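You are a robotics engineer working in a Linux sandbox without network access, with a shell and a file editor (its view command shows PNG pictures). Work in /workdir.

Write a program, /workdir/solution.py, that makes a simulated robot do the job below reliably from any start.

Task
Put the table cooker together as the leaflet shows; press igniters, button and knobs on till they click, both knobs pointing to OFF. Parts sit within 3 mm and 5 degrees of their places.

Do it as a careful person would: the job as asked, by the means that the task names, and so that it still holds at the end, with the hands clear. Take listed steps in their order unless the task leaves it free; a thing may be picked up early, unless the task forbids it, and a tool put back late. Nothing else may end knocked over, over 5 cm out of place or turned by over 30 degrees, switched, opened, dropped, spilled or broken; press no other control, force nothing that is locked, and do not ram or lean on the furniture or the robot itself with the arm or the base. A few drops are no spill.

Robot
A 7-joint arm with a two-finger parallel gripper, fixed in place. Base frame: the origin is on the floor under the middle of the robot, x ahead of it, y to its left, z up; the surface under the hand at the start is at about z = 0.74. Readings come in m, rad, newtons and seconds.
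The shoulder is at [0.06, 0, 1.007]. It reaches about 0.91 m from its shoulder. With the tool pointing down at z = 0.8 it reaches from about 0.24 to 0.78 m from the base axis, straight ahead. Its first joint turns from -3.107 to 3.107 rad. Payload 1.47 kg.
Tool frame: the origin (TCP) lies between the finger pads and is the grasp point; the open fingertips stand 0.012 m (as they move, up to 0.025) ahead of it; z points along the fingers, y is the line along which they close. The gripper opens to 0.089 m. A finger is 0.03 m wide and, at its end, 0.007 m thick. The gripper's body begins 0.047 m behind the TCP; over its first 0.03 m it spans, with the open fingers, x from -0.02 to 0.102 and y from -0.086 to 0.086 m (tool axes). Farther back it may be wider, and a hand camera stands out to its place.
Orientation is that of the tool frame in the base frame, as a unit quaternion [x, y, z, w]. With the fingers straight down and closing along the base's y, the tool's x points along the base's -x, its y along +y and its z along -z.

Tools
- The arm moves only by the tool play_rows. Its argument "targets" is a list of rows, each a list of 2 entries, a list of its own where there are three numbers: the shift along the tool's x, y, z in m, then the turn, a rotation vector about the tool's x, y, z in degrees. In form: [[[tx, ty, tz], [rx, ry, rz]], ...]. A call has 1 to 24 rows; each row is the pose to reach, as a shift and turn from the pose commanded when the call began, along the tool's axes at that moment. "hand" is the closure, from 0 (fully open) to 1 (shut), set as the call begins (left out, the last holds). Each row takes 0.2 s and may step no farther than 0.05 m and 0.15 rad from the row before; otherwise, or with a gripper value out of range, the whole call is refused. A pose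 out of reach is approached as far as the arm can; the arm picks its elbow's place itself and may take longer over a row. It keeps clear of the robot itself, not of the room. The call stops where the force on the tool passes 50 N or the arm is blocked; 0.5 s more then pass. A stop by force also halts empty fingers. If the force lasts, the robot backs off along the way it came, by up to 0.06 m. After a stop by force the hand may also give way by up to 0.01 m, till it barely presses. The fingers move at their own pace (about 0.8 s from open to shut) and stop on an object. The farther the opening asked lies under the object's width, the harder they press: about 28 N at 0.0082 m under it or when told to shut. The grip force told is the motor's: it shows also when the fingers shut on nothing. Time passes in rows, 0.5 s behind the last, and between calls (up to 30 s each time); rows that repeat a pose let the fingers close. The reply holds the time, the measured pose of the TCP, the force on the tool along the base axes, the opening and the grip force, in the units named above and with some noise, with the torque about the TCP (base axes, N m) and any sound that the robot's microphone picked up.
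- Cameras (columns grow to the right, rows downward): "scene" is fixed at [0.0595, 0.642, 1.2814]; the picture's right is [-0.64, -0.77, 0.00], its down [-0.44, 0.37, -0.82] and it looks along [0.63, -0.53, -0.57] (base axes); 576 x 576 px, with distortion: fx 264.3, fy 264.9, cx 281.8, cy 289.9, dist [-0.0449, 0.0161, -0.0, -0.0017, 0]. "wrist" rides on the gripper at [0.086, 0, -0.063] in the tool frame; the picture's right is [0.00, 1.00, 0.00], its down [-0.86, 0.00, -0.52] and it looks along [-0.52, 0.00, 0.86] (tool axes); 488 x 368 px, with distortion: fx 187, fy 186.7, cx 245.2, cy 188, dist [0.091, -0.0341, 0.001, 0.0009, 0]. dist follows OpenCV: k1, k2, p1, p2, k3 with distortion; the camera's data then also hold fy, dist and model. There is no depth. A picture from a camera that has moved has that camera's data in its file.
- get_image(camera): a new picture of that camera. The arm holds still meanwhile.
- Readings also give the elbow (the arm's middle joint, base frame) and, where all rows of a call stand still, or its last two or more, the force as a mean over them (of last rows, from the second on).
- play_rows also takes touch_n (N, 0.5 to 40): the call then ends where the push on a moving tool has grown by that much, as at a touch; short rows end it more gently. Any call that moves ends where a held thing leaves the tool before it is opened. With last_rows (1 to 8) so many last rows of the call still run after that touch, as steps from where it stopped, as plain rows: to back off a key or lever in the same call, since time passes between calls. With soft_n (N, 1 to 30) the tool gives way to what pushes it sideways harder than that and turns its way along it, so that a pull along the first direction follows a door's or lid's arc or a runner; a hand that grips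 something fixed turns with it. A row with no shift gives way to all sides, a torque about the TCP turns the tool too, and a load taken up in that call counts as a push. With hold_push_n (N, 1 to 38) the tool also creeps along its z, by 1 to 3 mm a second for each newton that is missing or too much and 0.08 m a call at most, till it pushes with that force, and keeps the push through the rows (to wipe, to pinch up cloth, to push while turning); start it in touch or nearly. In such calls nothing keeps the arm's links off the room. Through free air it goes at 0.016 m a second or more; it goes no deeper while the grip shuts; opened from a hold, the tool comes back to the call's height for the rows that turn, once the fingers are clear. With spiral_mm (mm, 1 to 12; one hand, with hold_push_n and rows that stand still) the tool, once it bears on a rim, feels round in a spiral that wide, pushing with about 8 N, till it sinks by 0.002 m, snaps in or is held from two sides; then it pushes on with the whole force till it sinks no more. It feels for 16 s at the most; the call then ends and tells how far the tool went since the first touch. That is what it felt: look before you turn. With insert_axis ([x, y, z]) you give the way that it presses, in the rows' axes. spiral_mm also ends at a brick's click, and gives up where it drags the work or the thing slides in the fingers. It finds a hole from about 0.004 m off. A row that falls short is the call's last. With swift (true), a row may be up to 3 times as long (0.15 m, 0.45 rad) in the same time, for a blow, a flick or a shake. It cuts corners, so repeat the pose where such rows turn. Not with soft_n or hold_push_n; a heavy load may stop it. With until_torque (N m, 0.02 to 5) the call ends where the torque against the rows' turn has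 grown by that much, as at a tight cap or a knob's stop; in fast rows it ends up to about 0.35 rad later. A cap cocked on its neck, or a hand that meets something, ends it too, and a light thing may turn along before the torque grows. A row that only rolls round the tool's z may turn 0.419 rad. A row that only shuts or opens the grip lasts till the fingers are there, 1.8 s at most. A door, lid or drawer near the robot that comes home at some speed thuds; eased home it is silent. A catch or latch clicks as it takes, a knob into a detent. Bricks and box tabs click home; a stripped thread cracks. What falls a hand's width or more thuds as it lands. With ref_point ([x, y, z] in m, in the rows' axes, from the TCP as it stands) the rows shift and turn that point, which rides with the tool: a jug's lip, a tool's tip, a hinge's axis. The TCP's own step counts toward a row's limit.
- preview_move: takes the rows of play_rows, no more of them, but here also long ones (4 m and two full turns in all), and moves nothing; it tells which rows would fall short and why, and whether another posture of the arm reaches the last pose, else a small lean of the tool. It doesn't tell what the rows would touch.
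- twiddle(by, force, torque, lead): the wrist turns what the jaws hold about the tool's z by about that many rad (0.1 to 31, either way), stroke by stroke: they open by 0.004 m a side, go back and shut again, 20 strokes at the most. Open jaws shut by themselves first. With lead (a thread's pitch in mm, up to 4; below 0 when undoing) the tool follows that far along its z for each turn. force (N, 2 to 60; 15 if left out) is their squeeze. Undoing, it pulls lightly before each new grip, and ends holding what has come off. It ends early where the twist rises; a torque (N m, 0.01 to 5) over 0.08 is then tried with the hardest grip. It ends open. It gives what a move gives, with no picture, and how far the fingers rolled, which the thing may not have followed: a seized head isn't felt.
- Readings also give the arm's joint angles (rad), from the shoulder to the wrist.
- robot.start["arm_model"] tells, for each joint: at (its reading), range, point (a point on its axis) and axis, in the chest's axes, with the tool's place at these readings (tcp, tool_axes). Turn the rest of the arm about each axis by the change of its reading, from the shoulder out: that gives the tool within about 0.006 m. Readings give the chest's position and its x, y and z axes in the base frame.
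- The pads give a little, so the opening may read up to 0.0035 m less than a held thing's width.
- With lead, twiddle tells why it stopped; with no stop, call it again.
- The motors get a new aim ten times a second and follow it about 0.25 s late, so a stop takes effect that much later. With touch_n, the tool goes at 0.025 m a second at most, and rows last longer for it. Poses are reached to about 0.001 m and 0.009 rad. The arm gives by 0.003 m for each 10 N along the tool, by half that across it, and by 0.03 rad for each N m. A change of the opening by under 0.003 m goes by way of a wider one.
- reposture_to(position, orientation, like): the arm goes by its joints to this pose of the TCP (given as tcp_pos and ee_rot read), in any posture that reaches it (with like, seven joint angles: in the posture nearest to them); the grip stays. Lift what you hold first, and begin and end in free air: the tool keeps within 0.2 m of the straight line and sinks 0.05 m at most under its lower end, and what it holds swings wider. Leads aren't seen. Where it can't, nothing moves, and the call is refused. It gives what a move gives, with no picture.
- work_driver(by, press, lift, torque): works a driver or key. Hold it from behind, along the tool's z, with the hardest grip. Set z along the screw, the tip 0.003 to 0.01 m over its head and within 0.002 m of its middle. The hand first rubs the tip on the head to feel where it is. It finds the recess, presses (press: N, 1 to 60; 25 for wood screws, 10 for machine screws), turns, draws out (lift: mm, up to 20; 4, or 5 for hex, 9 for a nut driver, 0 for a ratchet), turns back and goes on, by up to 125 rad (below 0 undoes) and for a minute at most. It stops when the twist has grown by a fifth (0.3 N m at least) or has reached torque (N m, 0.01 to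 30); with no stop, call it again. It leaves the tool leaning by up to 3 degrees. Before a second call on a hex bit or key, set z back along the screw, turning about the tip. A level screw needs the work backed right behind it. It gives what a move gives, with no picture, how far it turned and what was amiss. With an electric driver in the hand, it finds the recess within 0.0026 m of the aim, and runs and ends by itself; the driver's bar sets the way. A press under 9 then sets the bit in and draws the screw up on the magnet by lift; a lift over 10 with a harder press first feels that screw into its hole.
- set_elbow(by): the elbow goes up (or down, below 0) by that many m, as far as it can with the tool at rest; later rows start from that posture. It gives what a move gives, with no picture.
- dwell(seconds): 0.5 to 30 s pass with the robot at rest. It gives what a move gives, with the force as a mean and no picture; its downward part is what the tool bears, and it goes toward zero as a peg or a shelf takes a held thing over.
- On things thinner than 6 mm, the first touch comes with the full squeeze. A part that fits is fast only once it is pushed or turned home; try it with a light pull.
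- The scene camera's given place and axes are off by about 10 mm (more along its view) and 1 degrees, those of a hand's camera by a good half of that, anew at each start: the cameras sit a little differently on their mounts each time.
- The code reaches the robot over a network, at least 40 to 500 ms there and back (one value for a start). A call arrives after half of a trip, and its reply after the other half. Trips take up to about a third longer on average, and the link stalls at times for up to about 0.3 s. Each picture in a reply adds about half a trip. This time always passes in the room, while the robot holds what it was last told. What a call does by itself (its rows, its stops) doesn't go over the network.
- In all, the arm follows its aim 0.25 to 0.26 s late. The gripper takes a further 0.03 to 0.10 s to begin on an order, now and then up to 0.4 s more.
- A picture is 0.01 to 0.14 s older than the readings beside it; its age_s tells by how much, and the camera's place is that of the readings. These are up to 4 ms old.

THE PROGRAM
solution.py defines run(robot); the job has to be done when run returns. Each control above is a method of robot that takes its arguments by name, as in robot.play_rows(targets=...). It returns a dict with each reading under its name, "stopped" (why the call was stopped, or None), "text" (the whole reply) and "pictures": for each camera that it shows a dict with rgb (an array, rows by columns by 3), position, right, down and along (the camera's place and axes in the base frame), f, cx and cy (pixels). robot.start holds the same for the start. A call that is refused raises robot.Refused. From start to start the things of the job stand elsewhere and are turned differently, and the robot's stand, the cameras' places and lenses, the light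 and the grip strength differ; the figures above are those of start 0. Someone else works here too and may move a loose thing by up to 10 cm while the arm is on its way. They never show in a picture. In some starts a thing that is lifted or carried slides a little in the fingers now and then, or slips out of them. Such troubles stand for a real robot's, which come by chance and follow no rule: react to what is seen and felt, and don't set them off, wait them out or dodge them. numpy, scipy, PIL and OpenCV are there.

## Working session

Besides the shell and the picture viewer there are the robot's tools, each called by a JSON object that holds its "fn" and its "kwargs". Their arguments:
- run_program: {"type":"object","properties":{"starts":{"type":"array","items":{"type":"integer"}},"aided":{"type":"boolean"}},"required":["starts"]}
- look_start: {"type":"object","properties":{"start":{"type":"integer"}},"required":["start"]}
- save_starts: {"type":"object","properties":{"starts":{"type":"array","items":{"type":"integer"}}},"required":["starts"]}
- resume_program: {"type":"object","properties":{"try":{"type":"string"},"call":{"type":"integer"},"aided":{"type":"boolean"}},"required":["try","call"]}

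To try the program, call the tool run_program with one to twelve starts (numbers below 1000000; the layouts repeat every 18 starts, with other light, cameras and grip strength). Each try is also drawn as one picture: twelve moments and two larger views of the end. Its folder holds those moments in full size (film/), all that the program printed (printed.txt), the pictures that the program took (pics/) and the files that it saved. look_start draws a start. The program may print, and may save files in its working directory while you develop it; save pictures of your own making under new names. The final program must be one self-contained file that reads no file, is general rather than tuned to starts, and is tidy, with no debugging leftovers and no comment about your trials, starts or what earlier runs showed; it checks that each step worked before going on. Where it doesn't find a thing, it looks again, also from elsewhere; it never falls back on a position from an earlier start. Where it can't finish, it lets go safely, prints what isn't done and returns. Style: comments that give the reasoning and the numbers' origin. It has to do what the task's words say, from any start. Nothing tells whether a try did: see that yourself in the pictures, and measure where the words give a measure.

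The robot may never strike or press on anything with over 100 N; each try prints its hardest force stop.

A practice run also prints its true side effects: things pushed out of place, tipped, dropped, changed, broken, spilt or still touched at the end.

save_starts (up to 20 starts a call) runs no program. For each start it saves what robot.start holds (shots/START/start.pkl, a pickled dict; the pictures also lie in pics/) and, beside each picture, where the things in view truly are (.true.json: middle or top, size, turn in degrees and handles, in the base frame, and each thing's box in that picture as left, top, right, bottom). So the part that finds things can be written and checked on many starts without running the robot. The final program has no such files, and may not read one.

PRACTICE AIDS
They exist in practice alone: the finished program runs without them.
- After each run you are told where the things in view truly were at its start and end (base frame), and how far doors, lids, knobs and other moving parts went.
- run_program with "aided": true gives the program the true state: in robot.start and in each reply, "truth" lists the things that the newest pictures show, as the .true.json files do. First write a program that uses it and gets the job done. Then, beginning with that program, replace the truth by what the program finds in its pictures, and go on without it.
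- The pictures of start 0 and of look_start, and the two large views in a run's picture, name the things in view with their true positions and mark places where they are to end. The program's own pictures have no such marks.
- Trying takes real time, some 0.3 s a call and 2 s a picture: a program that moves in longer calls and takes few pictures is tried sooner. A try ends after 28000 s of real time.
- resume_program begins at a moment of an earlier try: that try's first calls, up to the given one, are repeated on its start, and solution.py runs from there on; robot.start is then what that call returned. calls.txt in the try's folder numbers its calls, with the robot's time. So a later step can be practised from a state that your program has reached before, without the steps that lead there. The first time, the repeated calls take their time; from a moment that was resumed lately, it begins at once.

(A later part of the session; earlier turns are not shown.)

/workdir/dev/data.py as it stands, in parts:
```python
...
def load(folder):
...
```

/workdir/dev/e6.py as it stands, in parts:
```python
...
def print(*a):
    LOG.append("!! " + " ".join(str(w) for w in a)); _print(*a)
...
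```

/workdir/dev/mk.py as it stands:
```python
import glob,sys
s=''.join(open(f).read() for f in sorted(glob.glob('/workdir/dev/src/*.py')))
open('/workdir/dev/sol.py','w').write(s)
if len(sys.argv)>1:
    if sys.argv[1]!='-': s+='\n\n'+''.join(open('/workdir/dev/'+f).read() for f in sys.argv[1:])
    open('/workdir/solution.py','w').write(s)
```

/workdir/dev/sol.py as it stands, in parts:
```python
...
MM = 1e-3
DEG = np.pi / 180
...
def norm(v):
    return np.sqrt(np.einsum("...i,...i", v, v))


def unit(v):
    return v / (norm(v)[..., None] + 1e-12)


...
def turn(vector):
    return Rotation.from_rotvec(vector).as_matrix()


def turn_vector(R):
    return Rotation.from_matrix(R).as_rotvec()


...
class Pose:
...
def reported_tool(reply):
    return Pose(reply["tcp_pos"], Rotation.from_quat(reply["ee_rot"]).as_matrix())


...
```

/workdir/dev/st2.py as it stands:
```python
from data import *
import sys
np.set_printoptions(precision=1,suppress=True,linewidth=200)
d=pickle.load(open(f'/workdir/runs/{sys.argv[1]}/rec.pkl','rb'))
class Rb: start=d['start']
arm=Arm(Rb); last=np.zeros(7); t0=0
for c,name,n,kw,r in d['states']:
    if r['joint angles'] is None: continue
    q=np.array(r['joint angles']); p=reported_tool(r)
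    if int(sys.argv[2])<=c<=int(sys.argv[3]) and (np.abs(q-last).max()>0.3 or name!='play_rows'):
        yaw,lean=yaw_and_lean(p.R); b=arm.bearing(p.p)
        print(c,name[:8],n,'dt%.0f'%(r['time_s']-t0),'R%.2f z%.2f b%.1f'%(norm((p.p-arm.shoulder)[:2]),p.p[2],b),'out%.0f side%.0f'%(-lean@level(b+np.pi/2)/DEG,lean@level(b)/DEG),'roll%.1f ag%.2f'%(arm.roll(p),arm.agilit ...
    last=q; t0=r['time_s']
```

```bash
cd /workdir/dev; export OMP_NUM_THREADS=1 OPENBLAS_NUM_THREADS=1; python3 - <<'E'
import pickle,numpy as np
d=pickle.load(open('/workdir/runs/013_start31/rec.pkl','rb'))
s=d['start']
for k,v in s.items():
    if k not in('pictures','truth','text'): print(k,v)
print(s['text'][:1500])
E
python3 st2.py 013_start31 0 2000 | head -60; tail -30 ../runs/013_start31/log.txt
```

```text
stopped None
time_s 0.0
tcp_pos [0.3817, -0.0785, 1.0641]
ee_rot [-0.001, 1.0, 0.0, 0.0]
ft_force [0.8, -0.2, -0.3]
moment [0.01, -0.02, 0.02]
width 0.0891
finger_force 0.1
joint angles [-1.752, -1.119, 0.833, 2.155, 0.761, 1.836, 2.08]
elbow [0.1438, 0.2373, 1.1676]
chest position [-0.0001, 0.0001, 1.0068]
chest axes [[1.0, 0.0004, 0.0], [-0.0004, 1.0, 0.0], [0.0, 0.0, 1.0]]
arm_model {'at': [-1.75318, -1.11823, 0.83287, 2.15583, 0.76114, 1.83644, 2.08131], 'range': [[-3.05433, 3.05433], [-2.02458, 2.05949], [-3.05433, 3.05433], [-0.05236, 3.15905], [-3.05433, 3.05433], [-1.65806, 3.10669], [-3.05433, 3.05433]], 'point': [[0.06, 0.0, 0.0], [0.06, 0.0, 0.0], [0.1078, 0.2591, 0.1281], [0.1432, 0.2369, 0.1599], [0.3443, -0.0122, 0.3041], [0.3443, -0.0122, 0.3041], [0.3815, -0.0786, 0.2071]], 'axis': [[0.0, 0.0, 1.0], [0.9834, -0.1813, 0.0], [0.1631, 0.8845, 0.4372], [0.7203, 0.1961, -0.6654], [0.4721, -0.8414, 0.263], [0.8721, 0.4893, 0.0001], [0.0003, -0.0004, -1.0]], 'slides': [False, False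, False, False, False, False, False], 'tcp': [0.3815, -0.0786, 0.0573], 'tool_axes': [[-1.0, -0.0008, -0.0003], [-0.0008, 1.0, -0.0004], [0.0003, -0.0004, -1.0]]}
time_s: 0.0
tcp_pos: [0.3817, -0.0785, 1.0641]
ee_rot: [-0.001, 1.0, 0.0, 0.0]
ft_force: [0.8, -0.2, -0.3]
moment: [0.01, -0.02, 0.02]
width: 0.0891
finger_force: 0.1
joint angles: [-1.752, -1.119, 0.833, 2.155, 0.761, 1.836, 2.08]
elbow: [0.1438, 0.2373, 1.1676]
chest position: [-0.0001, 0.0001, 1.0068]
chest axes: [[1.0, 0.0004, 0.0], [-0.0004, 1.0, 0.0], [0.0, 0.0, 1.0]]
1 play_row 11 dt4 R0.51 z0.96 b0.5 out0 side-0 roll2.6 ag0.39 [-1.5 -1.2  1.3  1.8  1.2  1.7  1.9]
3 set_elbo 0 dt3 R0.52 z0.96 b0.5 out-0 side-0 roll2.6 ag0.39 [-2.4 -0.2  2.9  1.9  0.   1.1  2.6]
4 play_row 14 dt3 R0.51 z0.94 b0.6 out-4 side-25 roll1.8 ag0.29 [-1.8 -0.3  2.6  1.8 -0.3  1.2  2. ]
6 play_row 17 dt4 R0.48 z0.95 b0.4 out8 side18 roll0.4 ag0.19 [-1.8  0.1  2.1  2.2  0.4  0.9  0.1]
8 play_row 13 dt3 R0.43 z0.94 b0.4 out25 side18 roll-0.8 ag0.28 [-1.8  0.6  2.1  2.6 -0.2  0.4 -0.6]
10 set_elbo 0 dt2 R0.43 z0.94 b0.4 out25 side17 roll-0.8 ag0.28 [-2.2  0.4  2.6  2.6  0.3  0.5 -1. ]
11 play_row 13 dt3 R0.45 z0.95 b0.5 out20 side0 roll-1.6 ag0.35 [-2.1  0.3  2.6  2.5 -0.2  0.6 -1.4]
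13 play_row 13 dt3 R0.51 z0.96 b0.5 out-0 side0 roll-2.6 ag0.39 [-2.  -0.2  2.5  1.9  0.1  1.1 -2.7]
15 play_row 24 dt11 R0.78 z0.89 b0.7 out29 side3 roll-0.1 ag0.27 [-2.  -1.   2.3  1.2  1.   0.8 -0.6]
18 set_elbo 0 dt2 R0.79 z0.89 b0.7 out30 side0 roll0.0 ag0.26 [-2.2 -0.9  2.8  1.2  0.4  0.6 -0.2]
19 play_row 5 dt2 R0.68 z0.91 b0.9 out15 side-0 roll0.0 ag0.32 [-1.9 -0.6  2.6  1.5  0.4  0.8 -0.2]
21 play_row 6 dt2 R0.63 z0.91 b1.1 out15 side0 roll-0.0 ag0.37 [-1.6 -0.5  2.6  1.8  0.3  0.7 -0.2]
23 play_row 6 dt2 R0.45 z0.91 b1.0 out15 side-0 roll-0.0 ag0.34 [-1.5  0.2  2.5  2.5 -0.2  0.6  0.2]
25 play_row 6 dt2 R0.30 z0.91 b0.7 out15 side0 roll-0.0 ag0.45 [-2.   0.8  2.6  2.9 -0.6  0.8  0.4]
27 set_elbo 0 dt1 R0.30 z0.91 b0.7 out15 side0 roll-0.0 ag0.45 [-2.2  0.8  2.9  2.9 -0.3  0.7  0.2]
28 play_row 8 dt2 R0.21 z0.93 b0.2 out0 side0 roll0.0 ag0.42 [-2.4  1.1  2.7  2.9 -0.4  1.3  0.4]
30 set_elbo 0 dt1 R0.21 z0.93 b0.2 out0 side-0 roll0.0 ag0.42 [-2.8  1.   3.   2.9 -0.1  1.3  0.1]
31 play_row 9 dt2 R0.28 z0.91 b-0.4 out15 side0 roll-0.0 ag0.40 [-2.8  1.2  2.4  2.9 -0.9  1.1  0.7]
33 set_elbo 0 dt1 R0.28 z0.91 b-0.4 out15 side-0 roll-0.0 ag0.40 [-3.   1.   2.6  2.9 -0.7  1.   0.5]
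34 play_row 6 dt2 R0.43 z0.91 b-0.2 out15 side0 roll-0.0 ag0.35 [-2.3  0.4  2.1  2.5 -0.6  0.7  0.5]
36 set_elbo 0 dt2 R0.43 z0.91 b-0.2 out15 side0 roll-0.0 ag0.35 [-2.6  0.3  2.4  2.5 -0.3  0.6  0.2]
37 play_row 6 dt2 R0.61 z0.91 b-0.2 out15 side0 roll0.0 ag0.38 [-2.7 -0.5  2.4  1.8  0.5  0.7 -0.3]
39 set_elbo 0 dt31 R0.61 z0.91 b-0.2 out15 side-0 roll0.0 ag0.38 [-2.8 -0.4  2.5  1.8  0.4  0.7 -0.2]
40 play_row 22 dt5 R0.57 z0.82 b1.0 out0 side0 roll-1.1 ag0.37 [-1.8 -0.6  2.7  1.8  0.3  0.9 -1.3]
42 play_row 10 dt3 R0.54 z0.83 b1.0 out-0 side-0 roll-0.0 ag0.39 [-1.5 -0.5  2.4  1.9  0.4  0.9 -0.3]
44 set_elbo 0 dt1 R0.54 z0.83 b1.0 out-0 side-0 roll-0.0 ag0.39 [-1.6 -0.5  2.6  1.9  0.3  0.9 -0.2]
45 play_row 10 dt3 R0.58 z0.82 b1.0 out-0 side0 roll1.1 ag0.37 [-1.5 -0.7  2.4  1.7  0.5  0.9  0.7]
47 set_elbo 0 dt6 R0.58 z0.82 b1.0 out-0 side0 roll1.1 ag0.37 [-1.9 -0.5  2.8  1.8  0.2  0.9  0.9]
48 play_row 11 dt3 R0.59 z0.84 b1.0 out0 side-0 roll-0.1 ag0.36 [-1.7 -0.6  2.6  1.7  0.3  0.9 -0.3]
57 play_row 14 dt4 R0.54 z0.85 b0.6 out0 side0 roll0.6 ag0.39 [-1.7 -0.5  2.3  1.9  0.5  0.9  0.3]
68 set_elbo 0 dt2 R0.54 z0.87 b0.6 out0 side-0 roll0.6 ag0.39 [-2.3 -0.3  2.9  1.9  0.1  0.9  0.6]
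69 play_row 15 dt4 R0.31 z0.81 b-0.7 out-0 side-0 roll-1.1 ag0.38 [-2.8  0.5  2.   2.8 -0.8  0.8 -0.5]
71 set_elbo 0 dt1 R0.31 z0.81 b-0.7 out-0 side-0 roll-1.1 ag0.38 [-2.9  0.4  2.1  2.8 -0.6  0.7 -0.7]
72 play_row 10 dt3 R0.27 z0.83 b-0.6 out0 side0 roll-0.0 ag0.45 [-2.9  0.8  2.1  2.9 -0.9  0.9  0.6]
74 set_elbo 0 dt1 R0.27 z0.82 b-0.6 out0 side-0 roll-0.0 ag0.45 [-3.   0.6  2.2  2.9 -0.7  0.8  0.5]
75 play_row 10 dt3 R0.31 z0.81 b-0.6 out-0 side0 roll1.1 ag0.39 [-2.8  0.5  2.1  2.8 -0.6  0.7  1.6]
77 set_elbo 0 dt8 R0.31 z0.81 b-0.6 out-0 side0 roll1.1 ag0.39 [-2.9  0.4  2.2  2.8 -0.5  0.7  1.5]
78 play_row 11 dt3 R0.32 z0.83 b-0.6 out0 side0 roll-0.1 ag0.42 [-2.7  0.6  1.9  2.7 -0.8  0.9  0.5]
87 set_elbo 0 dt1 R0.32 z0.83 b-0.6 out0 side-0 roll-0.1 ag0.42 [-3.   0.4  2.3  2.7 -0.4  0.7  0.2]
88 play_row 17 dt4 R0.45 z0.85 b0.3 out0 side0 roll0.3 ag0.44 [-2.1 -0.1  2.5  2.3  0.1  0.8  0.2]
100 play_row 13 dt6 R0.84 z0.84 b0.8 out46 side-12 roll0.5 ag0.25 [-2.1 -1.2  2.7  1.1  0.1  0.2  0.4]
109 play_row 10 dt3 R0.55 z0.85 b0.5 out48 side-1 roll0.0 ag0.21 [-2.2 -0.4  2.7  2.5 -0.2 -0.6  0.3]
123 play_row 15 dt11 R0.59 z0.85 b-0.1 out6 side2 roll-0.0 ag0.37 [-3.1 -1.4  1.5  0.6 -1.5 -1.6  2.8]
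131 play_row 22 dt9 R0.58 z0.84 b-0.2 out4 side2 roll-0.1 ag0.38 [-3.1 -1.5  1.5  0.8 -1.5 -1.7  2.6]
[123 p31 t223] right drip ring direct R 0.69 tilt 7 lean 7 0 roll 0.4 -0.0 [0.519 0.149 0.789]
[124 p31 t230] short: oached as far as the arm can: row 1 (row 1: joint 1, 6 at its end (1 is at the shoulder); short by 0.01 m and 0.052 rad) joints al
!! right drip ring: the arm fell short of its aim
[124 p31 t230] right drip ring direct R 0.69 tilt 7 lean 7 0 roll -0.5 -0.1 [0.519 0.149 0.789]
[125 p31 t236] short: oached as far as the arm can: row 1 (row 1: joint 1, 6 at its end (1 is at the shoulder); short by 0.012 m and 0.07 rad) joints al
!! right drip ring: the arm fell short of its aim
[125 p31 t236] right drip ring direct R 0.69 tilt 7 lean 7 0 roll 0.9 -0.0 [0.519 0.149 0.789]
[126 p31 t244] short: pproached as far as the arm can: row 2 (row 2: joint 1 at its end (1 is at the shoulder); short by 0.011 m and 0.105 rad) joints a
!! right drip ring: the arm fell short of its aim
[126 p31 t244] right drip ring direct R 0.69 tilt 7 lean 7 0 roll -1.1 -0.1 [0.519 0.149 0.789]
[127 p31 t251] short: oached as far as the arm can: row 1 (row 1: joint 1, 6 at its end (1 is at the shoulder); short by 0.004 m and 0.035 rad) joints a
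!! right drip ring: the arm fell short of its aim
[127 p31 t251] right drip ring direct R 0.69 tilt 7 lean 7 0 roll 1.5 -0.0 [0.519 0.149 0.789]
[128 p31 t259] short: pproached as far as the arm can: row 2 (row 2: joint 1 at its end (1 is at the shoulder); short by 0.004 m and 0.052 rad) joints a
!! right drip ring: the arm fell short of its aim
[128 p31 t259] right drip ring direct R 0.69 tilt 7 lean 7 0 roll -1.7 -0.1 [0.519 0.149 0.789]
[129 p31 t267] short: oached as far as the arm can: row 2 (row 2: joint 1, 6 at its end (1 is at the shoulder); short by 0.004 m and 0.052 rad) joints a
!! right drip ring: the arm fell short of its aim
[129 p31 t267] right drip ring direct R 0.69 tilt 7 lean 7 0 roll 2.0 -0.0 [0.519 0.149 0.789]
[130 p31 t274] short: oached as far as the arm can: row 3 (row 3: joint 1, 6 at its end (1 is at the shoulder); short by 0.003 m and 0.052 rad) joints a
!! right drip ring: the arm fell short of its aim
[130 p31 t274] right drip ring direct R 0.69 tilt 7 lean 7 0 roll -2.2 -0.1 [0.519 0.149 0.789]
[131 p31 t283] short: oached as far as the arm can: row 4 (row 4: joint 1, 6 at its end (1 is at the shoulder); short by 0.005 m and 0.105 rad) joints a
!! right drip ring: the arm fell short of its aim
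[131 p31 t283] right drip ring direct R 0.69 tilt 7 lean 7 0 roll 2.5 -0.1 [0.519 0.149 0.789]
[132 p31 t291] short: oached as far as the arm can: row 2 (row 2: joint 1, 6 at its end (1 is at the shoulder); short by 0.005 m and 0.052 rad) joints a
!! right drip ring: the arm fell short of its aim
!! Stopping: 10 attempts at the right drip ring have failed
[133 p31 t292] short: oached as far as the arm can: row 2 (row 2: joint 1, 6 at its end (1 is at the shoulder); short by 0.01 m and 0.0 rad) joints allo
!! Not done: right drip ring, large burner body, small burner body, large flame crown, small flame crown, large flame cap, small flame cap, left pan support, right pan support, left gas knob, right gas knob, spark button.
```

```bash
cd /workdir/dev; export OMP_NUM_THREADS=1 OPENBLAS_NUM_THREADS=1; python3 st2.py 013_start24 0 2000 | tail -n +12 | head -70; grep -v "^\[.*\] short" ../runs/013_start24/log.txt | head -50 | cut -c1-200
```

```text
21 set_elbo 0 dt2 R0.28 z0.91 b0.7 out15 side0 roll-0.0 ag0.41 [ 0.5 -0.9  0.2  3.   0.2  0.8 -0.2]
22 play_row 18 dt4 R0.21 z0.91 b-0.1 out5 side14 roll-1.4 ag0.37 [ 0.  -1.1 -0.4  3.  -0.1  1.2 -1.3]
24 set_elbo 0 dt2 R0.21 z0.91 b-0.1 out5 side15 roll-1.4 ag0.37 [-0.1 -1.  -0.3  3.   0.   1.2 -1.4]
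25 play_row 19 dt5 R0.22 z0.93 b-0.6 out-0 side-0 roll-0.0 ag0.44 [-0.8 -0.9  0.1  2.9  0.1  1.2 -0.1]
27 play_row 7 dt3 R0.37 z0.91 b-1.0 out15 side0 roll-0.0 ag0.40 [-1.1 -0.4  0.   2.7  0.   0.6 -0. ]
29 play_row 6 dt3 R0.56 z0.91 b-1.1 out15 side-0 roll-0.0 ag0.36 [-1.1  0.2 -0.   2.1  0.   0.6 -0. ]
33 play_row 6 dt3 R0.76 z0.91 b-0.7 out15 side0 roll-0.0 ag0.15 [-0.8  0.9  0.1  0.9 -0.1  1.1  0. ]
35 play_row 13 dt34 R0.46 z0.79 b-1.0 out10 side29 roll-1.5 ag0.36 [-2.   0.4  0.8  2.4  0.6  0.5 -2. ]
37 play_row 19 dt5 R0.42 z0.84 b-0.9 out-0 side-0 roll0.0 ag0.41 [-2.5 -0.6  1.7  2.4  0.7  0.9 -0.5]
39 set_elbo 0 dt2 R0.42 z0.84 b-0.9 out-0 side-0 roll0.0 ag0.41 [-2.7 -0.2  1.8  2.4  0.3  0.7 -0.2]
40 play_row 10 dt3 R0.46 z0.84 b-0.7 out-0 side-0 roll1.2 ag0.43 [-2.6 -0.5  1.9  2.2  0.7  0.9  0.7]
42 set_elbo 0 dt8 R0.46 z0.84 b-0.7 out-0 side-0 roll1.2 ag0.43 [-2.9 -0.3  2.1  2.2  0.3  0.8  0.9]
43 play_row 6 dt2 R0.50 z0.84 b-0.9 out-0 side0 roll0.5 ag0.42 [-3.  -0.5  2.1  2.1  0.6  0.9  0.1]
53 set_elbo 0 dt1 R0.49 z0.84 b-0.9 out0 side-0 roll0.5 ag0.42 [-3.  -0.5  2.1  2.1  0.5  0.8  0.1]
54 play_row 15 dt4 R0.39 z0.85 b-0.2 out0 side0 roll-0.2 ag0.42 [-1.5 -0.3  1.3  2.5  0.4  0.8 -0.5]
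63 set_elbo 0 dt2 R0.39 z0.87 b-0.2 out0 side-0 roll-0.2 ag0.46 [-1.2 -0.2  1.   2.5  0.3  0.8 -0.4]
64 play_row 15 dt4 R0.53 z0.81 b0.6 out-0 side0 roll-1.1 ag0.40 [-0.3  0.7  1.   1.9 -0.7  0.9 -0.6]
66 set_elbo 0 dt2 R0.53 z0.81 b0.6 out-0 side0 roll-1.1 ag0.40 [ 0.1  0.5  0.4  2.  -0.3  0.8 -0.9]
67 play_row 10 dt3 R0.49 z0.82 b0.6 out0 side-0 roll-0.0 ag0.42 [ 0.3  0.3  0.3  2.1 -0.1  0.7  0.1]
69 play_row 10 dt3 R0.53 z0.81 b0.6 out0 side-0 roll1.1 ag0.40 [ 0.5  0.4  0.1  2.  -0.1  0.7  1.1]
71 play_row 12 dt12 R0.53 z0.82 b0.6 out5 side9 roll2.1 ag0.37 [0.5 0.4 0.  2.  0.2 0.7 1.9]
83 play_row 24 dt6 R0.47 z0.82 b-1.0 out-10 side0 roll0.0 ag0.41 [-0.4  0.4 -0.6  2.   0.3  1.  -0.2]
90 play_row 12 dt3 R0.47 z0.82 b-1.0 out0 side-0 roll-1.1 ag0.41 [-0.6  0.2 -0.5  2.2  0.2  0.7 -1.2]
92 play_row 12 dt4 R0.38 z0.82 b-1.0 out15 side0 roll-0.0 ag0.17 [-0.6 -0.1 -0.4  2.8 -0.2  0.2  0.1]
94 play_row 12 dt4 R0.47 z0.82 b-1.0 out0 side0 roll1.1 ag0.41 [-0.6  0.2 -0.4  2.2  0.1  0.7  0.9]
96 play_row 19 dt25 R0.46 z0.83 b-1.0 out64 side-3 roll0.4 ag0.34 [-1.6  0.1  0.6  2.7 -3.1  0.7  3.1]
98 play_row 2 dt3 R0.46 z0.80 b-1.0 out64 side-2 roll0.6 ag0.34 [-2.4  0.6  1.2  2.7 -3.1  0.9  2.5]
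101 play_row 2 dt1 R0.46 z0.84 b-1.0 out64 side-2 roll0.3 ag0.34 [-2.6  0.4  1.5  2.7 -3.   0.7  2.6]
102 set_elbo 0 dt2 R0.46 z0.84 b-1.0 out64 side-2 roll0.3 ag0.34 [-2.4  0.1  1.4  2.7 -3.   0.7  3. ]
103 play_row 20 dt5 R0.51 z0.89 b-0.9 out-0 side0 roll-1.0 ag0.41 [-0.8  0.8 -0.3  1.2 -2.9 -1.2  2. ]
105 play_row 12 dt4 R0.38 z0.90 b-1.0 out15 side0 roll-0.0 ag0.38 [-0.3  0.1 -0.8  2.2 -3.1 -0.7  3.1]
107 play_row 12 dt3 R0.48 z0.89 b-1.1 out2 side-2 roll0.8 ag0.38 [-0.3  1.3 -1.7  1.6 -1.8 -1.7  3.1]
108 set_elbo 0 dt1 R0.48 z0.89 b-1.1 out2 side-2 roll0.8 ag0.38 [-0.3  1.3 -1.7  1.6 -1.8 -1.7  3.1]
110 set_elbo 0 dt1 R0.48 z0.89 b-1.1 out2 side-2 roll0.8 ag0.39 [-0.3  1.3 -1.7  1.6 -1.8 -1.6  3.1]
112 set_elbo 0 dt1 R0.47 z0.89 b-1.0 out6 side-6 roll0.9 ag0.12 [-0.2  1.5 -1.8  1.8 -1.7 -1.7  3.1]
114 set_elbo 0 dt1 R0.47 z0.89 b-1.0 out6 side-6 roll0.9 ag0.11 [-0.2  1.5 -1.8  1.8 -1.7 -1.7  3.1]
116 set_elbo 0 dt1 R0.47 z0.89 b-1.0 out6 side-6 roll0.9 ag0.11 [-0.2  1.5 -1.8  1.8 -1.7 -1.7  3.1]
118 set_elbo 0 dt1 R0.46 z0.89 b-1.0 out8 side-8 roll0.9 ag0.09 [-0.1  1.5 -1.9  1.8 -1.7 -1.7  3.1]
120 set_elbo 0 dt1 R0.46 z0.89 b-1.0 out8 side-7 roll0.9 ag0.08 [-0.1  1.5 -1.9  1.8 -1.7 -1.7  3.1]
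122 set_elbo 0 dt1 R0.46 z0.90 b-1.0 out8 side-7 roll0.9 ag0.09 [-0.1  1.5 -1.9  1.8 -1.7 -1.7  3.1]
124 set_elbo 0 dt8 R0.46 z0.90 b-1.0 out8 side-8 roll0.9 ag0.12 [-0.1  1.5 -1.9  1.8 -1.7 -1.7  3.1]
125 play_row 19 dt5 R0.48 z0.82 b-1.0 out0 side-0 roll-1.1 ag0.42 [-0.3  1.1 -1.2  1.6 -2.1 -1.3  1.3]
127 set_elbo 0 dt2 R0.48 z0.82 b-1.0 out0 side-0 roll-1.1 ag0.42 [-0.7  0.7 -0.5  1.5 -2.8 -1.   1.8]
128 play_row 12 dt3 R0.39 z0.82 b-1.0 out15 side0 roll-0.0 ag0.17 [-0.4  0.3 -0.8  2.2 -2.6 -0.5  2.6]
130 play_row 12 dt3 R0.46 z0.82 b-1.0 out2 side-2 roll0.9 ag0.38 [-0.2  1.5 -1.7  1.8 -1.6 -1.6  3.1]
131 set_elbo 0 dt1 R0.46 z0.82 b-1.0 out2 side-2 roll0.9 ag0.37 [-0.2  1.5 -1.7  1.8 -1.6 -1.6  3.1]
134 set_elbo 0 dt19 R0.47 z0.82 b-1.0 out0 side0 roll0.5 ag0.42 [-0.4  0.9 -1.   1.6 -2.3 -1.1  3.1]
135 play_row 14 dt4 R0.46 z0.83 b-1.0 out56 side-2 roll0.1 ag0.31 [-1.5  0.1  0.4  2.6 -3.1  0.5  3.1]
141 play_row 24 dt8 R0.48 z0.92 b-1.0 out-0 side-0 roll-1.8 ag0.42 [-2.3  0.9  1.6  2.  -0.9  1.4 -1.1]
142 play_row 24 dt5 R0.48 z0.91 b-1.0 out0 side0 roll2.3 ag0.42 [-2.1  1.7  2.1  2.  -1.5  2.1 -3.1]
143 set_elbo 0 dt1 R0.48 z0.91 b-1.0 out0 side-0 roll2.4 ag0.42 [-2.1  1.7  2.1  2.  -1.5  2.1 -3.1]
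144 play_row 24 dt6 R0.44 z0.87 b-1.2 out-11 side33 roll-2.0 ag0.33 [-2.6  1.7  1.8  2.  -1.   1.7 -1.2]
145 play_row 8 dt2 R0.44 z0.86 b-1.2 out12 side44 roll-1.6 ag0.40 [-3.   1.7  1.6  2.3 -1.1  1.1 -0.8]
147 set_elbo 0 dt3 R0.44 z0.86 b-1.2 out12 side44 roll-1.6 ag0.40 [-2.9  0.5  1.3  2.4  0.5  0.7 -2. ]
148 play_row 16 dt5 R0.38 z0.90 b-1.0 out15 side-0 roll-0.0 ag0.38 [-2.  -0.7  1.   2.6  0.9  0.8 -0.6]
150 set_elbo 0 dt2 R0.38 z0.90 b-1.0 out15 side-0 roll-0.0 ag0.38 [-1.4 -0.4  0.5  2.7  0.3  0.6 -0.2]
151 play_row 12 dt3 R0.50 z0.89 b-1.1 out-0 side0 roll1.0 ag0.41 [-1.6  0.2  0.6  2.  -0.2  0.9  1.1]
153 play_row 15 dt16 R0.75 z0.91 b-0.7 out15 side-0 roll-0.0 ag0.17 [-1.   1.   0.7  0.9 -0.6  1.1  0.2]
155 play_row 6 dt3 R0.61 z0.91 b-0.9 out15 side0 roll0.0 ag0.38 [-1.6  0.5  0.9  1.8 -0.5  0.8  0.3]
157 set_elbo 0 dt2 R0.61 z0.91 b-0.9 out15 side0 roll0.0 ag0.38 [-1.2  0.4  0.4  1.8 -0.2  0.7  0.1]
160 play_row 6 dt3 R0.37 z0.91 b-1.0 out15 side-0 roll-0.0 ag0.40 [-1.3 -0.4  0.3  2.7  0.2  0.6 -0.2]
162 play_row 7 dt3 R0.22 z0.93 b-0.6 out0 side-0 roll-0.0 ag0.44 [-0.8 -0.9  0.2  2.9  0.2  1.2 -0.2]
164 play_row 19 dt5 R0.21 z0.91 b-0.1 out4 side14 roll-1.4 ag0.37 [-0.1 -1.  -0.2  3.   0.1  1.2 -1.5]
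166 set_elbo 0 dt2 R0.21 z0.91 b-0.1 out5 side14 roll-1.4 ag0.37 [-0.3 -1.  -0.1  3.   0.2  1.2 -1.6]
167 play_row 18 dt4 R0.29 z0.91 b0.7 out15 side0 roll0.0 ag0.42 [ 0.2 -1.   0.6  2.9  0.6  0.9 -0.5]
169 set_elbo 0 dt2 R0.29 z0.91 b0.7 out15 side0 roll-0.0 ag0.42 [ 0.5 -0.9  0.3  3.   0.3  0.8 -0.2]
170 play_row 6 dt2 R0.41 z0.91 b0.4 out15 side0 roll-0.0 ag0.37 [ 0.1 -0.3  0.3  2.6  0.1  0.6 -0.1]
172 play_row 6 dt3 R0.59 z0.91 b0.3 out15 side-0 roll0.0 ag0.39 [ 0.1  0.3  0.2  1.9 -0.1  0.7  0.1]
174 play_row 19 dt35 R0.47 z0.83 b-1.1 out-0 side0 roll-1.1 ag0.43 [-0.6  0.2 -0.4  2.2  0.1  0.7 -1.2]
176 play_row 13 dt4 R0.39 z0.82 b-1.0 out15 side-0 roll0.0 ag0.17 [-0.7 -0.1 -0.4  2.8 -0.2  0.2  0.1]
[41 p18 t114] fallen [([0.385, -0.371, 0.758], 0, -56, np.float64(0.65))]
[41 p18 t114] left igniter direct R 0.53 tilt 0 lean 0 0 roll 0.5 -0.2 [ 0.441 -0.08   0.786]
[44 p19 t124] hover [-0.2 -0.1 -0. ] 0 0.65 0.66 3
[50 p19 t132] grip 10.3 10.2 [-0.2 -0.   0.3] [-0.5, 0.1, -0.8]
[55 p20 t140] in hand [0.78 0.59] [-0.6 -0.   0. ] [-0.5 -1.  -0. ] 0.6
[55 p20 t140] cooker [ 0.2 -0.5  0. ] [[0.92 0.48]]
[56 p20 t142] over [-0.3  0.2  0.1] [ 0.  -0.1  0.2]
[57 p20 t144] touch 8.7 drop 0.0 False
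[58 p20 t149] spiral [ 0.2 -0.3 -0.4] True stopped in row 4: it sank and bears again, or is held from t
[62 p21 t154] seated [-0.5  0.1  0. ] [-0.1  0.   0. ] [0.9  0.93] 
[70 p24 t168] fallen [([0.507, 0.292, 0.745], 90, 91, np.float64(0.55))]
[70 p24 t168] right igniter halt R 0.58 tilt 90 lean 10 10 roll 2.1 0.0 [ 0.319 -0.406  0.753]
[72 p25 t180] hover [ 0. -0. -0.] 90 0.55 0.55 3
[80 p25 t191] grip 10.5 10.2 [ 0.5  0.3 -0.5] [-0.6, 0.2, 0.1]
[84 p26 t200] in hand [0.71 0.56] [-0.4  0.1  0.1] [0.  2.1 0.2] 0.6
[86 p26 t206] set down -0.0 0
[95 p29 t221] fallen [([0.313, -0.399, 0.753], 90, 121, np.float64(0.51))]
[95 p29 t221] right igniter halt R 0.52 tilt 90 lean 64 26 roll 2.1 0.7 [ 0.368 -0.325  0.8  ]
[97 p30 t246] hover [0. 0. 0.] 90 0.51 0.55 3
!! right igniter: the fingers met something on their way down
[133 p35 t309] fallen [([0.313, -0.399, 0.753], 90, 121, np.float64(0.51))]
[133 p35 t309] right igniter halt R 0.52 tilt 90 lean 56 34 roll 0.1 0.7 [ 0.368 -0.325  0.8  ]
[136 p36 t333] hover [-0.1 -0.1 -0. ] 90 0.51 0.47 3
!! right igniter: the fingers met something on their way down
!! No loose igniter is known; looking over the table again.
[179 p51 t466] fallen []
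[186 p54 t488] fallen []
[192 p57 t505] fallen [([0.313, -0.399, 0.753], 90, 126, np.float64(0.48))]
[192 p57 t505] right igniter halt R 0.52 tilt 90 lean 64 26 roll -1.9 0.4 [ 0.368 -0.325  0.8  ]
[194 p58 t523] hover [-0.4 -0.3 -0. ] 90 0.48 0.52 3
[199 p58 t531] grip 10.3 10.2 [ 0.2  0.3 -0.5] [0.4, 0.4, 1.0]
[204 p59 t540] in hand [0.47 0.17] [0.4 0.1 0.3] [ 0.2 -1.5 -0.1] 0.5
[206 p59 t547] set down 0.5 0.0015
[232 p61 t582] fallen [([0.367, -0.325, 0.81], 0, -77, np.float64(0.73))]
[232 p61 t582] right igniter direct R 0.49 tilt 0 lean 0 0 roll -0.0 -0.6 [ 0.442 -0.25   0.786]
[235 p62 t594] hover [-0.   0.   0.1] 0 0.73 0.77 3
[238 p62 t600] grip 10.4 10.2 [-0.2  0.2 -0.1] [0.0, -0.1, 0.3]
[243 p63 t606] in hand [0.68 0.51] [-0.1  0.2 -0. ] [-0.1 -0.  -0. ] 0.2
[243 p63 t606] cooker [-0.5 -0.5  0. ] [[0.89 0.5 ]]
[248 p63 t612] over [0.7 0.1 0.7] [0.3 0.1 0.2]
[249 p63 t614] touch 9.2 drop 0.0 False
[250 p63 t620] spiral [-0.4 -0.4  0.1] True stopped in row 4: it sank and bears again, or is held from t
[254 p64 t624] seated [-0.7 -0.3  0. ] [-0.  0.  0.] [0.86 0.85] 
[254 p64 t624] left drip ring direct R 0.58 tilt 0 lean 0 0 roll -0.0 -0.1 [ 0.47  -0.08   0.789]
[257 p65 t636] hover [ 0.  -0.1  0.2] 0 0.59 0.66 2
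[262 p65 t644] grip 25.7 25.5 [ 0.5  0.1 -0.5] [1.4, -0.4, 0.6]
[267 p66 t653] in hand [0.85 0.69] [ 0.4  0.2 -0.6] [-0.3 -0.  -0.1] 1.0
[267 p66 t653] cooker [ 0.1 -0.5  0. ] [[0.96 0.39]]
[272 p66 t659] over [ 0.  -0.2  0.3] [ 0.1  0.3 -0.3]
[273 p66 t661] touch 5.3 drop 6.0 False
```

```bash
cd /workdir/dev; export OMP_NUM_THREADS=1 OPENBLAS_NUM_THREADS=1; python3 st2.py 013_start32 0 2000 | tail -n 32; grep -v "^\[.*\] short" ../runs/013_start32/log.txt | tail -32 | head -20 | cut -c1-200; python3 - <<'E'
import pickle,glob,numpy as np
for f in sorted(glob.glob('/workdir/shots/*/start.pkl'),key=lambda s:int(s.split('/')[-2])):
    s=pickle.load(open(f,'rb')); print(f.split('/')[-2],s['joint angles'],s['tcp_pos'])
E
```

```text
66 play_row 10 dt3 R0.24 z0.82 b-0.8 out0 side0 roll-0.0 ag0.37 [-0.5 -0.6 -0.3  3.  -0.3  0.7  0.2]
68 play_row 10 dt3 R0.27 z0.81 b-0.8 out-0 side0 roll1.1 ag0.41 [-0.7 -0.4 -0.1  2.9 -0.1  0.6  1.1]
70 play_row 16 dt11 R0.28 z0.83 b-0.8 out9 side4 roll-0.6 ag0.36 [-0.4 -0.6 -0.6  3.  -0.4  0.5 -0.3]
82 set_elbo 0 dt1 R0.28 z0.83 b-0.8 out9 side5 roll-0.6 ag0.35 [-0.5 -0.6 -0.4  3.  -0.3  0.5 -0.4]
83 play_row 15 dt4 R0.38 z0.85 b0.1 out10 side-1 roll0.1 ag0.32 [ 0.  -0.2  0.1  2.7  0.   0.5  0.1]
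94 play_row 12 dt9 R0.69 z0.84 b0.7 out-0 side-0 roll-0.0 ag0.18 [ 0.6  1.   0.3  1.  -0.3  1.2  0.1]
102 play_row 13 dt3 R0.47 z0.85 b0.4 out-0 side-0 roll-0.1 ag0.44 [ 0.1  0.2  0.3  2.2 -0.1  0.8 -0.1]
111 play_row 14 dt10 R0.63 z0.83 b-0.5 out-7 side-2 roll0.0 ag0.25 [-0.5  0.8 -0.1  1.3  0.   1.2 -0. ]
119 play_row 19 dt5 R0.41 z0.85 b0.0 out0 side0 roll0.0 ag0.40 [-0.1 -0.   0.1  2.4  0.   0.7 -0. ]
131 play_row 16 dt6 R0.74 z0.84 b0.6 out14 side-15 roll0.9 ag0.22 [ 0.5  1.   0.3  1.1 -0.6  1.   1.2]
142 play_row 24 dt6 R0.64 z0.86 b0.5 out37 side26 roll-1.0 ag0.39 [ 2.6 -0.7 -2.2  2.1  0.2  0.1 -1.1]
144 set_elbo 0 dt1 R0.64 z0.86 b0.5 out37 side26 roll-1.0 ag0.39 [ 2.9 -0.6 -2.4  2.   0.9  0.2 -1.6]
145 play_row 11 dt3 R0.63 z0.90 b0.6 out15 side-0 roll-0.0 ag0.37 [ 3.1 -0.5 -2.4  1.7 -0.5  0.8  0.3]
147 set_elbo 0 dt1 R0.63 z0.90 b0.6 out15 side-0 roll-0.0 ag0.37 [ 3.1 -0.5 -2.4  1.7 -0.5  0.8  0.3]
148 play_row 16 dt3 R0.67 z0.87 b0.7 out24 side-28 roll1.1 ag0.35 [ 3.1 -1.4 -1.5  1.7 -2.1  1.7  1.7]
149 set_elbo 0 dt1 R0.67 z0.87 b0.7 out24 side-29 roll1.1 ag0.35 [ 3.1 -1.4 -1.6  1.6 -2.   1.7  1.7]
151 set_elbo 0 dt1 R0.67 z0.87 b0.7 out23 side-29 roll1.1 ag0.35 [ 3.1 -1.4 -1.6  1.6 -2.   1.7  1.8]
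153 set_elbo 0 dt1 R0.67 z0.87 b0.7 out24 side-29 roll1.1 ag0.35 [ 3.1 -1.4 -1.6  1.6 -2.   1.7  1.8]
155 set_elbo 0 dt1 R0.67 z0.87 b0.7 out24 side-29 roll1.1 ag0.35 [ 3.1 -1.4 -1.6  1.6 -2.   1.7  1.8]
157 set_elbo 0 dt1 R0.67 z0.87 b0.7 out24 side-29 roll1.1 ag0.35 [ 3.1 -1.4 -1.6  1.6 -2.   1.7  1.8]
159 set_elbo 0 dt1 R0.67 z0.87 b0.7 out24 side-29 roll1.1 ag0.35 [ 3.1 -1.4 -1.6  1.6 -2.   1.7  1.8]
161 set_elbo 0 dt1 R0.67 z0.87 b0.7 out24 side-29 roll1.1 ag0.35 [ 3.1 -1.4 -1.6  1.6 -2.   1.7  1.8]
163 set_elbo 0 dt1 R0.67 z0.87 b0.7 out24 side-29 roll1.1 ag0.35 [ 3.1 -1.4 -1.6  1.6 -2.   1.7  1.8]
165 set_elbo 0 dt9 R0.67 z0.87 b0.7 out24 side-29 roll1.1 ag0.35 [ 3.1 -1.4 -1.6  1.7 -2.   1.7  1.8]
167 set_elbo 0 dt2 R0.72 z0.85 b0.6 out29 side-26 roll1.0 ag0.34 [ 3.1 -1.5 -1.6  1.5 -2.1  1.5  1.5]
168 set_elbo 0 dt4 R0.72 z0.85 b0.6 out29 side-26 roll1.0 ag0.34 [ 3.1 -1.5 -1.6  1.5 -2.1  1.5  1.5]
170 set_elbo 0 dt2 R0.73 z0.85 b0.6 out29 side-25 roll1.0 ag0.33 [ 3.1 -1.5 -1.6  1.4 -2.1  1.5  1.5]
171 set_elbo 0 dt4 R0.73 z0.85 b0.6 out29 side-25 roll1.0 ag0.33 [ 3.1 -1.5 -1.6  1.4 -2.1  1.5  1.5]
172 set_elbo 0 dt4 R0.73 z0.85 b0.6 out29 side-25 roll1.0 ag0.33 [ 3.1 -1.5 -1.6  1.4 -2.1  1.5  1.5]
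173 set_elbo 0 dt4 R0.73 z0.85 b0.6 out30 side-25 roll1.0 ag0.33 [ 3.1 -1.5 -1.6  1.4 -2.1  1.5  1.5]
174 set_elbo 0 dt4 R0.73 z0.85 b0.6 out29 side-25 roll1.0 ag0.33 [ 3.1 -1.5 -1.6  1.4 -2.1  1.5  1.5]
175 set_elbo 0 dt4 R0.73 z0.85 b0.6 out29 side-25 roll1.0 ag0.33 [ 3.1 -1.5 -1.6  1.4 -2.1  1.5  1.5]
[110 p30 t201] right drip ring direct R 0.68 tilt 7 lean 7 0 roll -0.0 0.0 [0.47  0.05  0.789]
[112 p31 t211] hover [-0.3  0.  -0.2] 9 0.65 0.71 2
[116 p31 t216] grip 25.1 25.5 [ 0.4 -0.2 -0.1] [0.0, -1.3, -0.3]
[120 p32 t224] in hand [0.89 0.71] [0.3 0.6 0.5] [ 0.2 -0.4  0.1] 0.8
[120 p32 t224] cooker [-0.3 -0.3  0. ] [[0.89 0.35]]
[125 p32 t228] over [-0.7 -0.   0.2] [-0.2  0.1  0.1]
[126 p32 t230] touch 5.7 drop 6.0 False
[130 p33 t234] seated [0.1 0.4 0.1] [ 0.5  0.5 -0. ] [0.84 0.84] 
[130 p33 t234] large burner body direct R 0.79 tilt 0 lean 20 20 roll 0.9 0.9 [0.469 0.22  0.786]
[132 p34 t240] hover [-0.   0.   0.1] 0 0.7 0.55 3
[139 p34 t248] grip 0.0 41.8 [0.5 0.2 0.3] [-0.6, 0.4, 0.5]
!! large burner body: the fingers closed to 0 mm instead of 42 mm
[164 p36 t278] large burner body direct R 0.86 tilt 0 lean 40 40 roll 0.8 -0.6 [0.469 0.22  0.786]
!! large burner body: the arm fell short of its aim
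[166 p36 t288] large burner body direct R 0.86 tilt 0 lean 40 40 roll -2.3 0.2 [0.469 0.22  0.786]
!! large burner body: there is no clear way for the arm
[167 p36 t290] large burner body direct R 0.86 tilt 0 lean 40 40 roll 0.8 -0.6 [0.469 0.22  0.786]
!! large burner body: the arm fell short of its aim
[169 p36 t294] large burner body direct R 0.86 tilt 0 lean 40 40 roll -2.3 0.2 [0.469 0.22  0.786]
!! large burner body: there is no clear way for the arm
0 [0.813, 0.023, 0.005, 1.634, 0.0, 1.484, -2.323] [0.3901, 0.3528, 1.0996]
1 [1.578, -0.599, -1.197, 2.039, -0.565, 1.381, -2.571] [0.49, 0.0452, 1.0125]
2 [-1.513, -0.866, 0.88, 1.967, 0.642, 1.77, 2.44] [0.4239, -0.0186, 1.1039]
3 [1.299, -0.232, 0.033, 1.885, 0.007, 1.489, -1.812] [0.1544, 0.3963, 1.1066]
4 [1.29, -0.965, -0.805, 2.204, -0.641, 1.693, -2.477] [0.3851, -0.0064, 1.0603]
5 [1.114, -0.888, -0.803, 2.189, -0.595, 1.646, -2.656] [0.3891, -0.0462, 1.0625]
6 [1.693, -0.51, -1.248, 1.936, -0.489, 1.403, -2.564] [0.5011, 0.0804, 1.0344]
7 [1.689, 0.047, 0.003, 1.7, 0.0, 1.395, -1.449] [0.0002, 0.4893, 1.0664]
8 [-0.759, -0.236, 0.264, 2.166, 0.065, 1.206, 2.615] [0.4241, -0.1854, 1.0068]
9 [-0.852, -0.38, 0.01, 2.086, 0.003, 1.436, 2.299] [0.3045, -0.2721, 1.0829]
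10 [-0.785, -0.272, 0.384, 2.046, 0.103, 1.351, 2.705] [0.4419, -0.1365, 1.0562]
11 [1.541, -0.648, -0.995, 2.039, -0.532, 1.504, -2.45] [0.4497, 0.084, 1.0553]
12 [1.415, -0.752, -0.874, 2.016, -0.553, 1.651, -2.492] [0.4258, 0.0374, 1.0907]
13 [1.206, -0.578, -0.539, 2.063, -0.284, 1.587, -2.407] [0.3654, 0.1403, 1.1102]
14 [0.768, -0.248, -0.033, 1.963, -0.009, 1.426, -2.405] [0.3619, 0.2704, 1.0845]
15 [-1.625, -0.791, 0.826, 2.114, 0.55, 1.621, 2.197] [0.3849, -0.1312, 1.0749]
16 [0.969, -0.066, 0.009, 1.93, 0.0, 1.278, -2.164] [0.3167, 0.381, 1.0311]
17 [-0.408, -0.202, -0.379, 1.833, -0.075, 1.497, 2.368] [0.3406, -0.3135, 1.1092]
```

```bash
cd /workdir/dev; cp -r src src_bak4; cat > e8.py <<'E'
class Chain:
    def __init__(self, start):
        m = start["arm_model"]
        self.at, self.range, self.points, self.axes = (np.array(m[k]) for k in ("at", "range", "point", "axis"))
        self.axes = unit(self.axes)
        self.chest = Pose(start["chest position"], Rotation.from_matrix(np.array(start["chest axes"]).T).as_matrix())
        self.tool = Pose(m["tcp"], Rotation.from_matrix(np.array(m["tool_axes"]).T).as_matrix())
    def fk(self, q):
        frame, points, axes = self.chest, [], []
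        for point, axis, R in zip(self.points, self.axes, turn(self.axes * (q - self.at)[:, None])):
            points.append(frame(point)); axes.append(frame.R @ axis)
            frame = frame @ Pose(point - R @ point, R)
        return frame @ self.tool, np.array(points), np.array(axes)

def run(robot):
    np.set_printoptions(precision=3, suppress=True, linewidth=200)
    c = Chain(robot.start); r = robot.start
    def go(q):
        nonlocal r
        q = np.array(q, float); q0 = np.array(r["joint angles"]); t0 = r["time_s"]
        pose = c.fk(q)[0]; p0 = c.fk(q0)[0].p
        mid = np.array([c.fk(q0 + t * (q - q0))[0].p for t in np.linspace(0, 1, 21)])
        d = unit(pose.p - p0); dev = norm((mid - p0) - np.outer((mid - p0) @ d, d)).max()
        try:
            r = robot.reposture_to(position=pose.p.tolist(), orientation=Rotation.from_matrix(pose.R).as_quat().tolist(), like=q.tolist())
        except robot.Refused as e:
            print("refused", q - q0, "dev %.3f sink %.3f" % (dev, min(p0[2], pose.p[2]) - mid[:, 2].min()), e); return
        got = reported_tool(r)
        print("dq", q - q0, "dt %.2f" % (r["time_s"] - t0), "dev %.3f sink %.3f" % (dev, min(p0[2], pose.p[2]) - mid[:, 2].min()), "qerr", np.array(r["joint angles"]) - q, "perr", (got.p - pose.p) / MM, turn_vector(got.R @ pose.R.T) / DEG, r["stopped"])
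    go([0.8, 0, 0, 1.63, 0, 1.48, 0]); print(r["text"])
    go([0.7, 0, 0, 1.63, 0, 1.48, 0])
    go([0.4, 0, 0, 1.63, 0, 1.48, 0])
    go([-0.6, 0, 0, 1.63, 0, 1.48, 0])
    go([0.9, 0, 0, 1.63, 0, 1.48, 0])
    go([-1.3, 0, 0, 1.63, 0, 1.48, 0])
    go([-0.5, -0.6, 0, 2.2, 0, 1.3, 0])
    go([-0.5, 0.3, 0, 1.0, 0, 1.3, 0])
    go([-0.5, -0.2, 0, 2.2, 0, -0.6, 0])
    go([-0.5, 0, 0, 1.63, 0, 1.48, 2.5])
    go([-0.5, 0, 0, 1.63, 0, 1.48, -2.5])
    go([-2.5, 0, 2, 1.63, 0, 1.48, 0])
    go([-0.5, 0, 0, 1.63, 0, 1.48, 0])
    go([-0.5, 0, 0, 1.63, 0, 1.48, 0])
    go([-0.5, 0.02, 0, 1.63, 0, 1.48, 0])
E
python3 mk.py e8.py
```

```text
(no output)
```

{"fn": "run_program", "kwargs": {"starts": [0], "aided": true}}

```text
start 0: the program ran to its end; ended at 42 s after 15 calls; force stops 0; side effects: none; picture: runs/014_start0/film.png
truly, at the start (base frame, m): table cooker middle [0.555, 0.184, 0.774], turned -90.0 degrees; drip ring middle [0.637, 0.599, 0.754], turned 127.0 degrees; large burner body middle [0.753, 0.441, 0.753], turned 37.0 degrees; large flame crown middle [0.51, 0.428, 0.754], turned 52.0 degrees; large flame cap middle [0.369, 0.232, 0.746], turned 174.0 degrees; pan support middle [0.463, 0.567, 0.769], turned 97.0 degrees; drip ring middle [0.711, -0.159, 0.754], turned 173.0 degrees; small burner body middle [0.485, -0.141, 0.761], turned -30.0 degrees; small flame crown middle [0.365, -0.075, 0.753], turned 0.0 degrees; small flame cap middle [0.482, -0.033, 0.754], turned -180.0 degrees; pan support middle [0.495, -0.275, 0.765], turned 151.0 degrees; igniter middle [0.36, 0.165, 0.75], turned 179.0 degrees; gas knob middle [0.357, 0.407, 0.759], turned 166.0 degrees; igniter middle [0.406, 0.119, 0.75], turned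 -65.0 degrees; gas knob middle [0.359, 0.02, 0.751], turned 146.0 degrees; spark button middle [0.373, 0.091, 0.747], turned 6.0 degrees
truly, at the end (base frame, m): table cooker middle [0.555, 0.184, 0.774], turned -90.0 degrees; drip ring middle [0.637, 0.599, 0.754], turned 127.0 degrees; large burner body middle [0.753, 0.441, 0.753], turned 37.0 degrees; large flame crown middle [0.51, 0.428, 0.754], turned 52.0 degrees; large flame cap middle [0.369, 0.232, 0.746], turned 174.0 degrees; pan support middle [0.463, 0.567, 0.769], turned 97.0 degrees; drip ring middle [0.711, -0.159, 0.754], turned 173.0 degrees; small burner body middle [0.485, -0.141, 0.761], turned -30.0 degrees; small flame crown middle [0.365, -0.075, 0.753], turned 0.0 degrees; small flame cap middle [0.482, -0.033, 0.754], turned -180.0 degrees; pan support middle [0.495, -0.275, 0.765], turned 151.0 degrees; igniter middle [0.36, 0.165, 0.75], turned 179.0 degrees; gas knob middle [0.357, 0.407, 0.759], turned 166.0 degrees; igniter middle [0.406, 0.119, 0.75], turned -65.0 degrees; gas knob middle [0.359, 0.02, 0.751], turned 146.0 degrees; spark button middle [0.373, 0.091, 0.747], turned 6.0 degrees
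7 -0.002  0.002  0.002  0.005] dt 1.10 dev 0.005 sink 0.000 qerr [ 0.153  0.002 -0.157 -0.003  0.005  0.005 -0.005] perr [ 0.028 -1.228 -0.149] [0.149 0.335 0.014] None
dq [-1.153 -0.002  0.157  0.003 -0.005 -0.005  0.005] dt 2.90 dev 0.059 sink 0.000 qerr [ 0.61   0.003 -0.609 -0.005  0.     0.002 -0.002] perr [0.628 0.283 0.451] [-0.135  0.067  0.157] None
dq [ 0.89  -0.003  0.609  0.005  0.    -0.002  0.002] dt 1.90 dev 0.129 sink 0.000 qerr [-0.191  0.003  0.199 -0.003 -0.005  0.     0.007] perr [-1.419  2.072 -0.049] [-0.115 -0.267  0.095] None
dq [-2.009 -0.003 -0.199  0.003  0.005  0.    -0.007] dt 3.10 dev 0.265 sink 0.000 qerr [ 0.246 -0.002 -0.244  0.     0.002  0.    -0.005] perr [0.445 0.492 0.251] [ 0.034 -0.072  0.235] None
dq [ 0.554 -0.598  0.244  0.57  -0.002 -0.18   0.005] dt 2.20 dev 0.039 sink 0.000 qerr [ 0.006  0.001 -0.007 -0.001 -0.003 -0.003  0.003] perr [-0.037 -1.603  0.071] [-0.031 -0.137 -0.205] None
dq [-0.006  0.899  0.007 -1.199  0.003  0.003 -0.003] dt 3.00 dev 0.023 sink 0.000 qerr [ 0.022  0.002 -0.028 -0.005  0.009  0.004 -0.003] perr [0.112 0.572 0.179] [-0.08   0.066 -0.003] None
dq [-0.022 -0.502  0.028  1.205 -0.009 -1.904  0.003] dt 4.20 dev 0.056 sink 0.000 qerr [-0.184 -0.088  0.168 -0.35   3.042  0.771 -2.991] perr [-0.173  0.148 -0.156] [ 0.045 -0.087  0.121] None
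dq [ 0.184  0.288 -0.168 -0.22  -3.042  1.309  5.491] dt 7.00 dev 0.149 sink 0.000 qerr [-0.095 -0.003  0.096  0.005 -0.002 -0.003  0.005] perr [-0.448 -0.173 -0.248] [-0.151 -0.084 -0.225] None
dq [ 0.095  0.003 -0.096 -0.005  0.002  0.003 -5.005] dt 6.40 dev 0.000 sink 0.000 qerr [-0.025  0.002  0.024 -0.003  0.     0.004  0.002] perr [-0.457  0.011  0.152] [ 0.046  0.091 -0.126] None
dq [-1.975 -0.002  1.976  0.003  0.    -0.004  2.498] dt 3.60 dev 0.000 sink 0.000 qerr [ 2.004 -0.003 -2.002  0.005 -0.002 -0.005  0.007] perr [ 0.351  0.499 -0.247] [-0.15  -0.153 -0.344] None
dq [-0.004  0.003  0.002 -0.005  0.002  0.005 -0.007] dt 0.90 dev 0.000 sink 0.000 qerr [ 0.004 -0.003 -0.002  0.004 -0.002 -0.005  0.005] perr [ 0.324  0.332 -0.249] [-0.158 -0.148 -0.233] None
dq [-0.004  0.003  0.002 -0.004  0.002  0.005 -0.005] dt 0.80 dev 0.000 sink 0.000 qerr [ 0.004 -0.003 -0.002  0.005 -0.002 -0.005  0.005] perr [ 0.324  0.332 -0.249] [-0.158 -0.148 -0.233] None
dq [-0.004  0.023  0.002 -0.005  0.002  0.005 -0.005] dt 0.90 dev 0.000 sink 0.000 qerr [ 0.004 -0.003 -0.003  0.002  0.002 -0.002  0.002] perr [-0.349  0.399  0.327] [ 0.019 -0.155 -0.203] None
```

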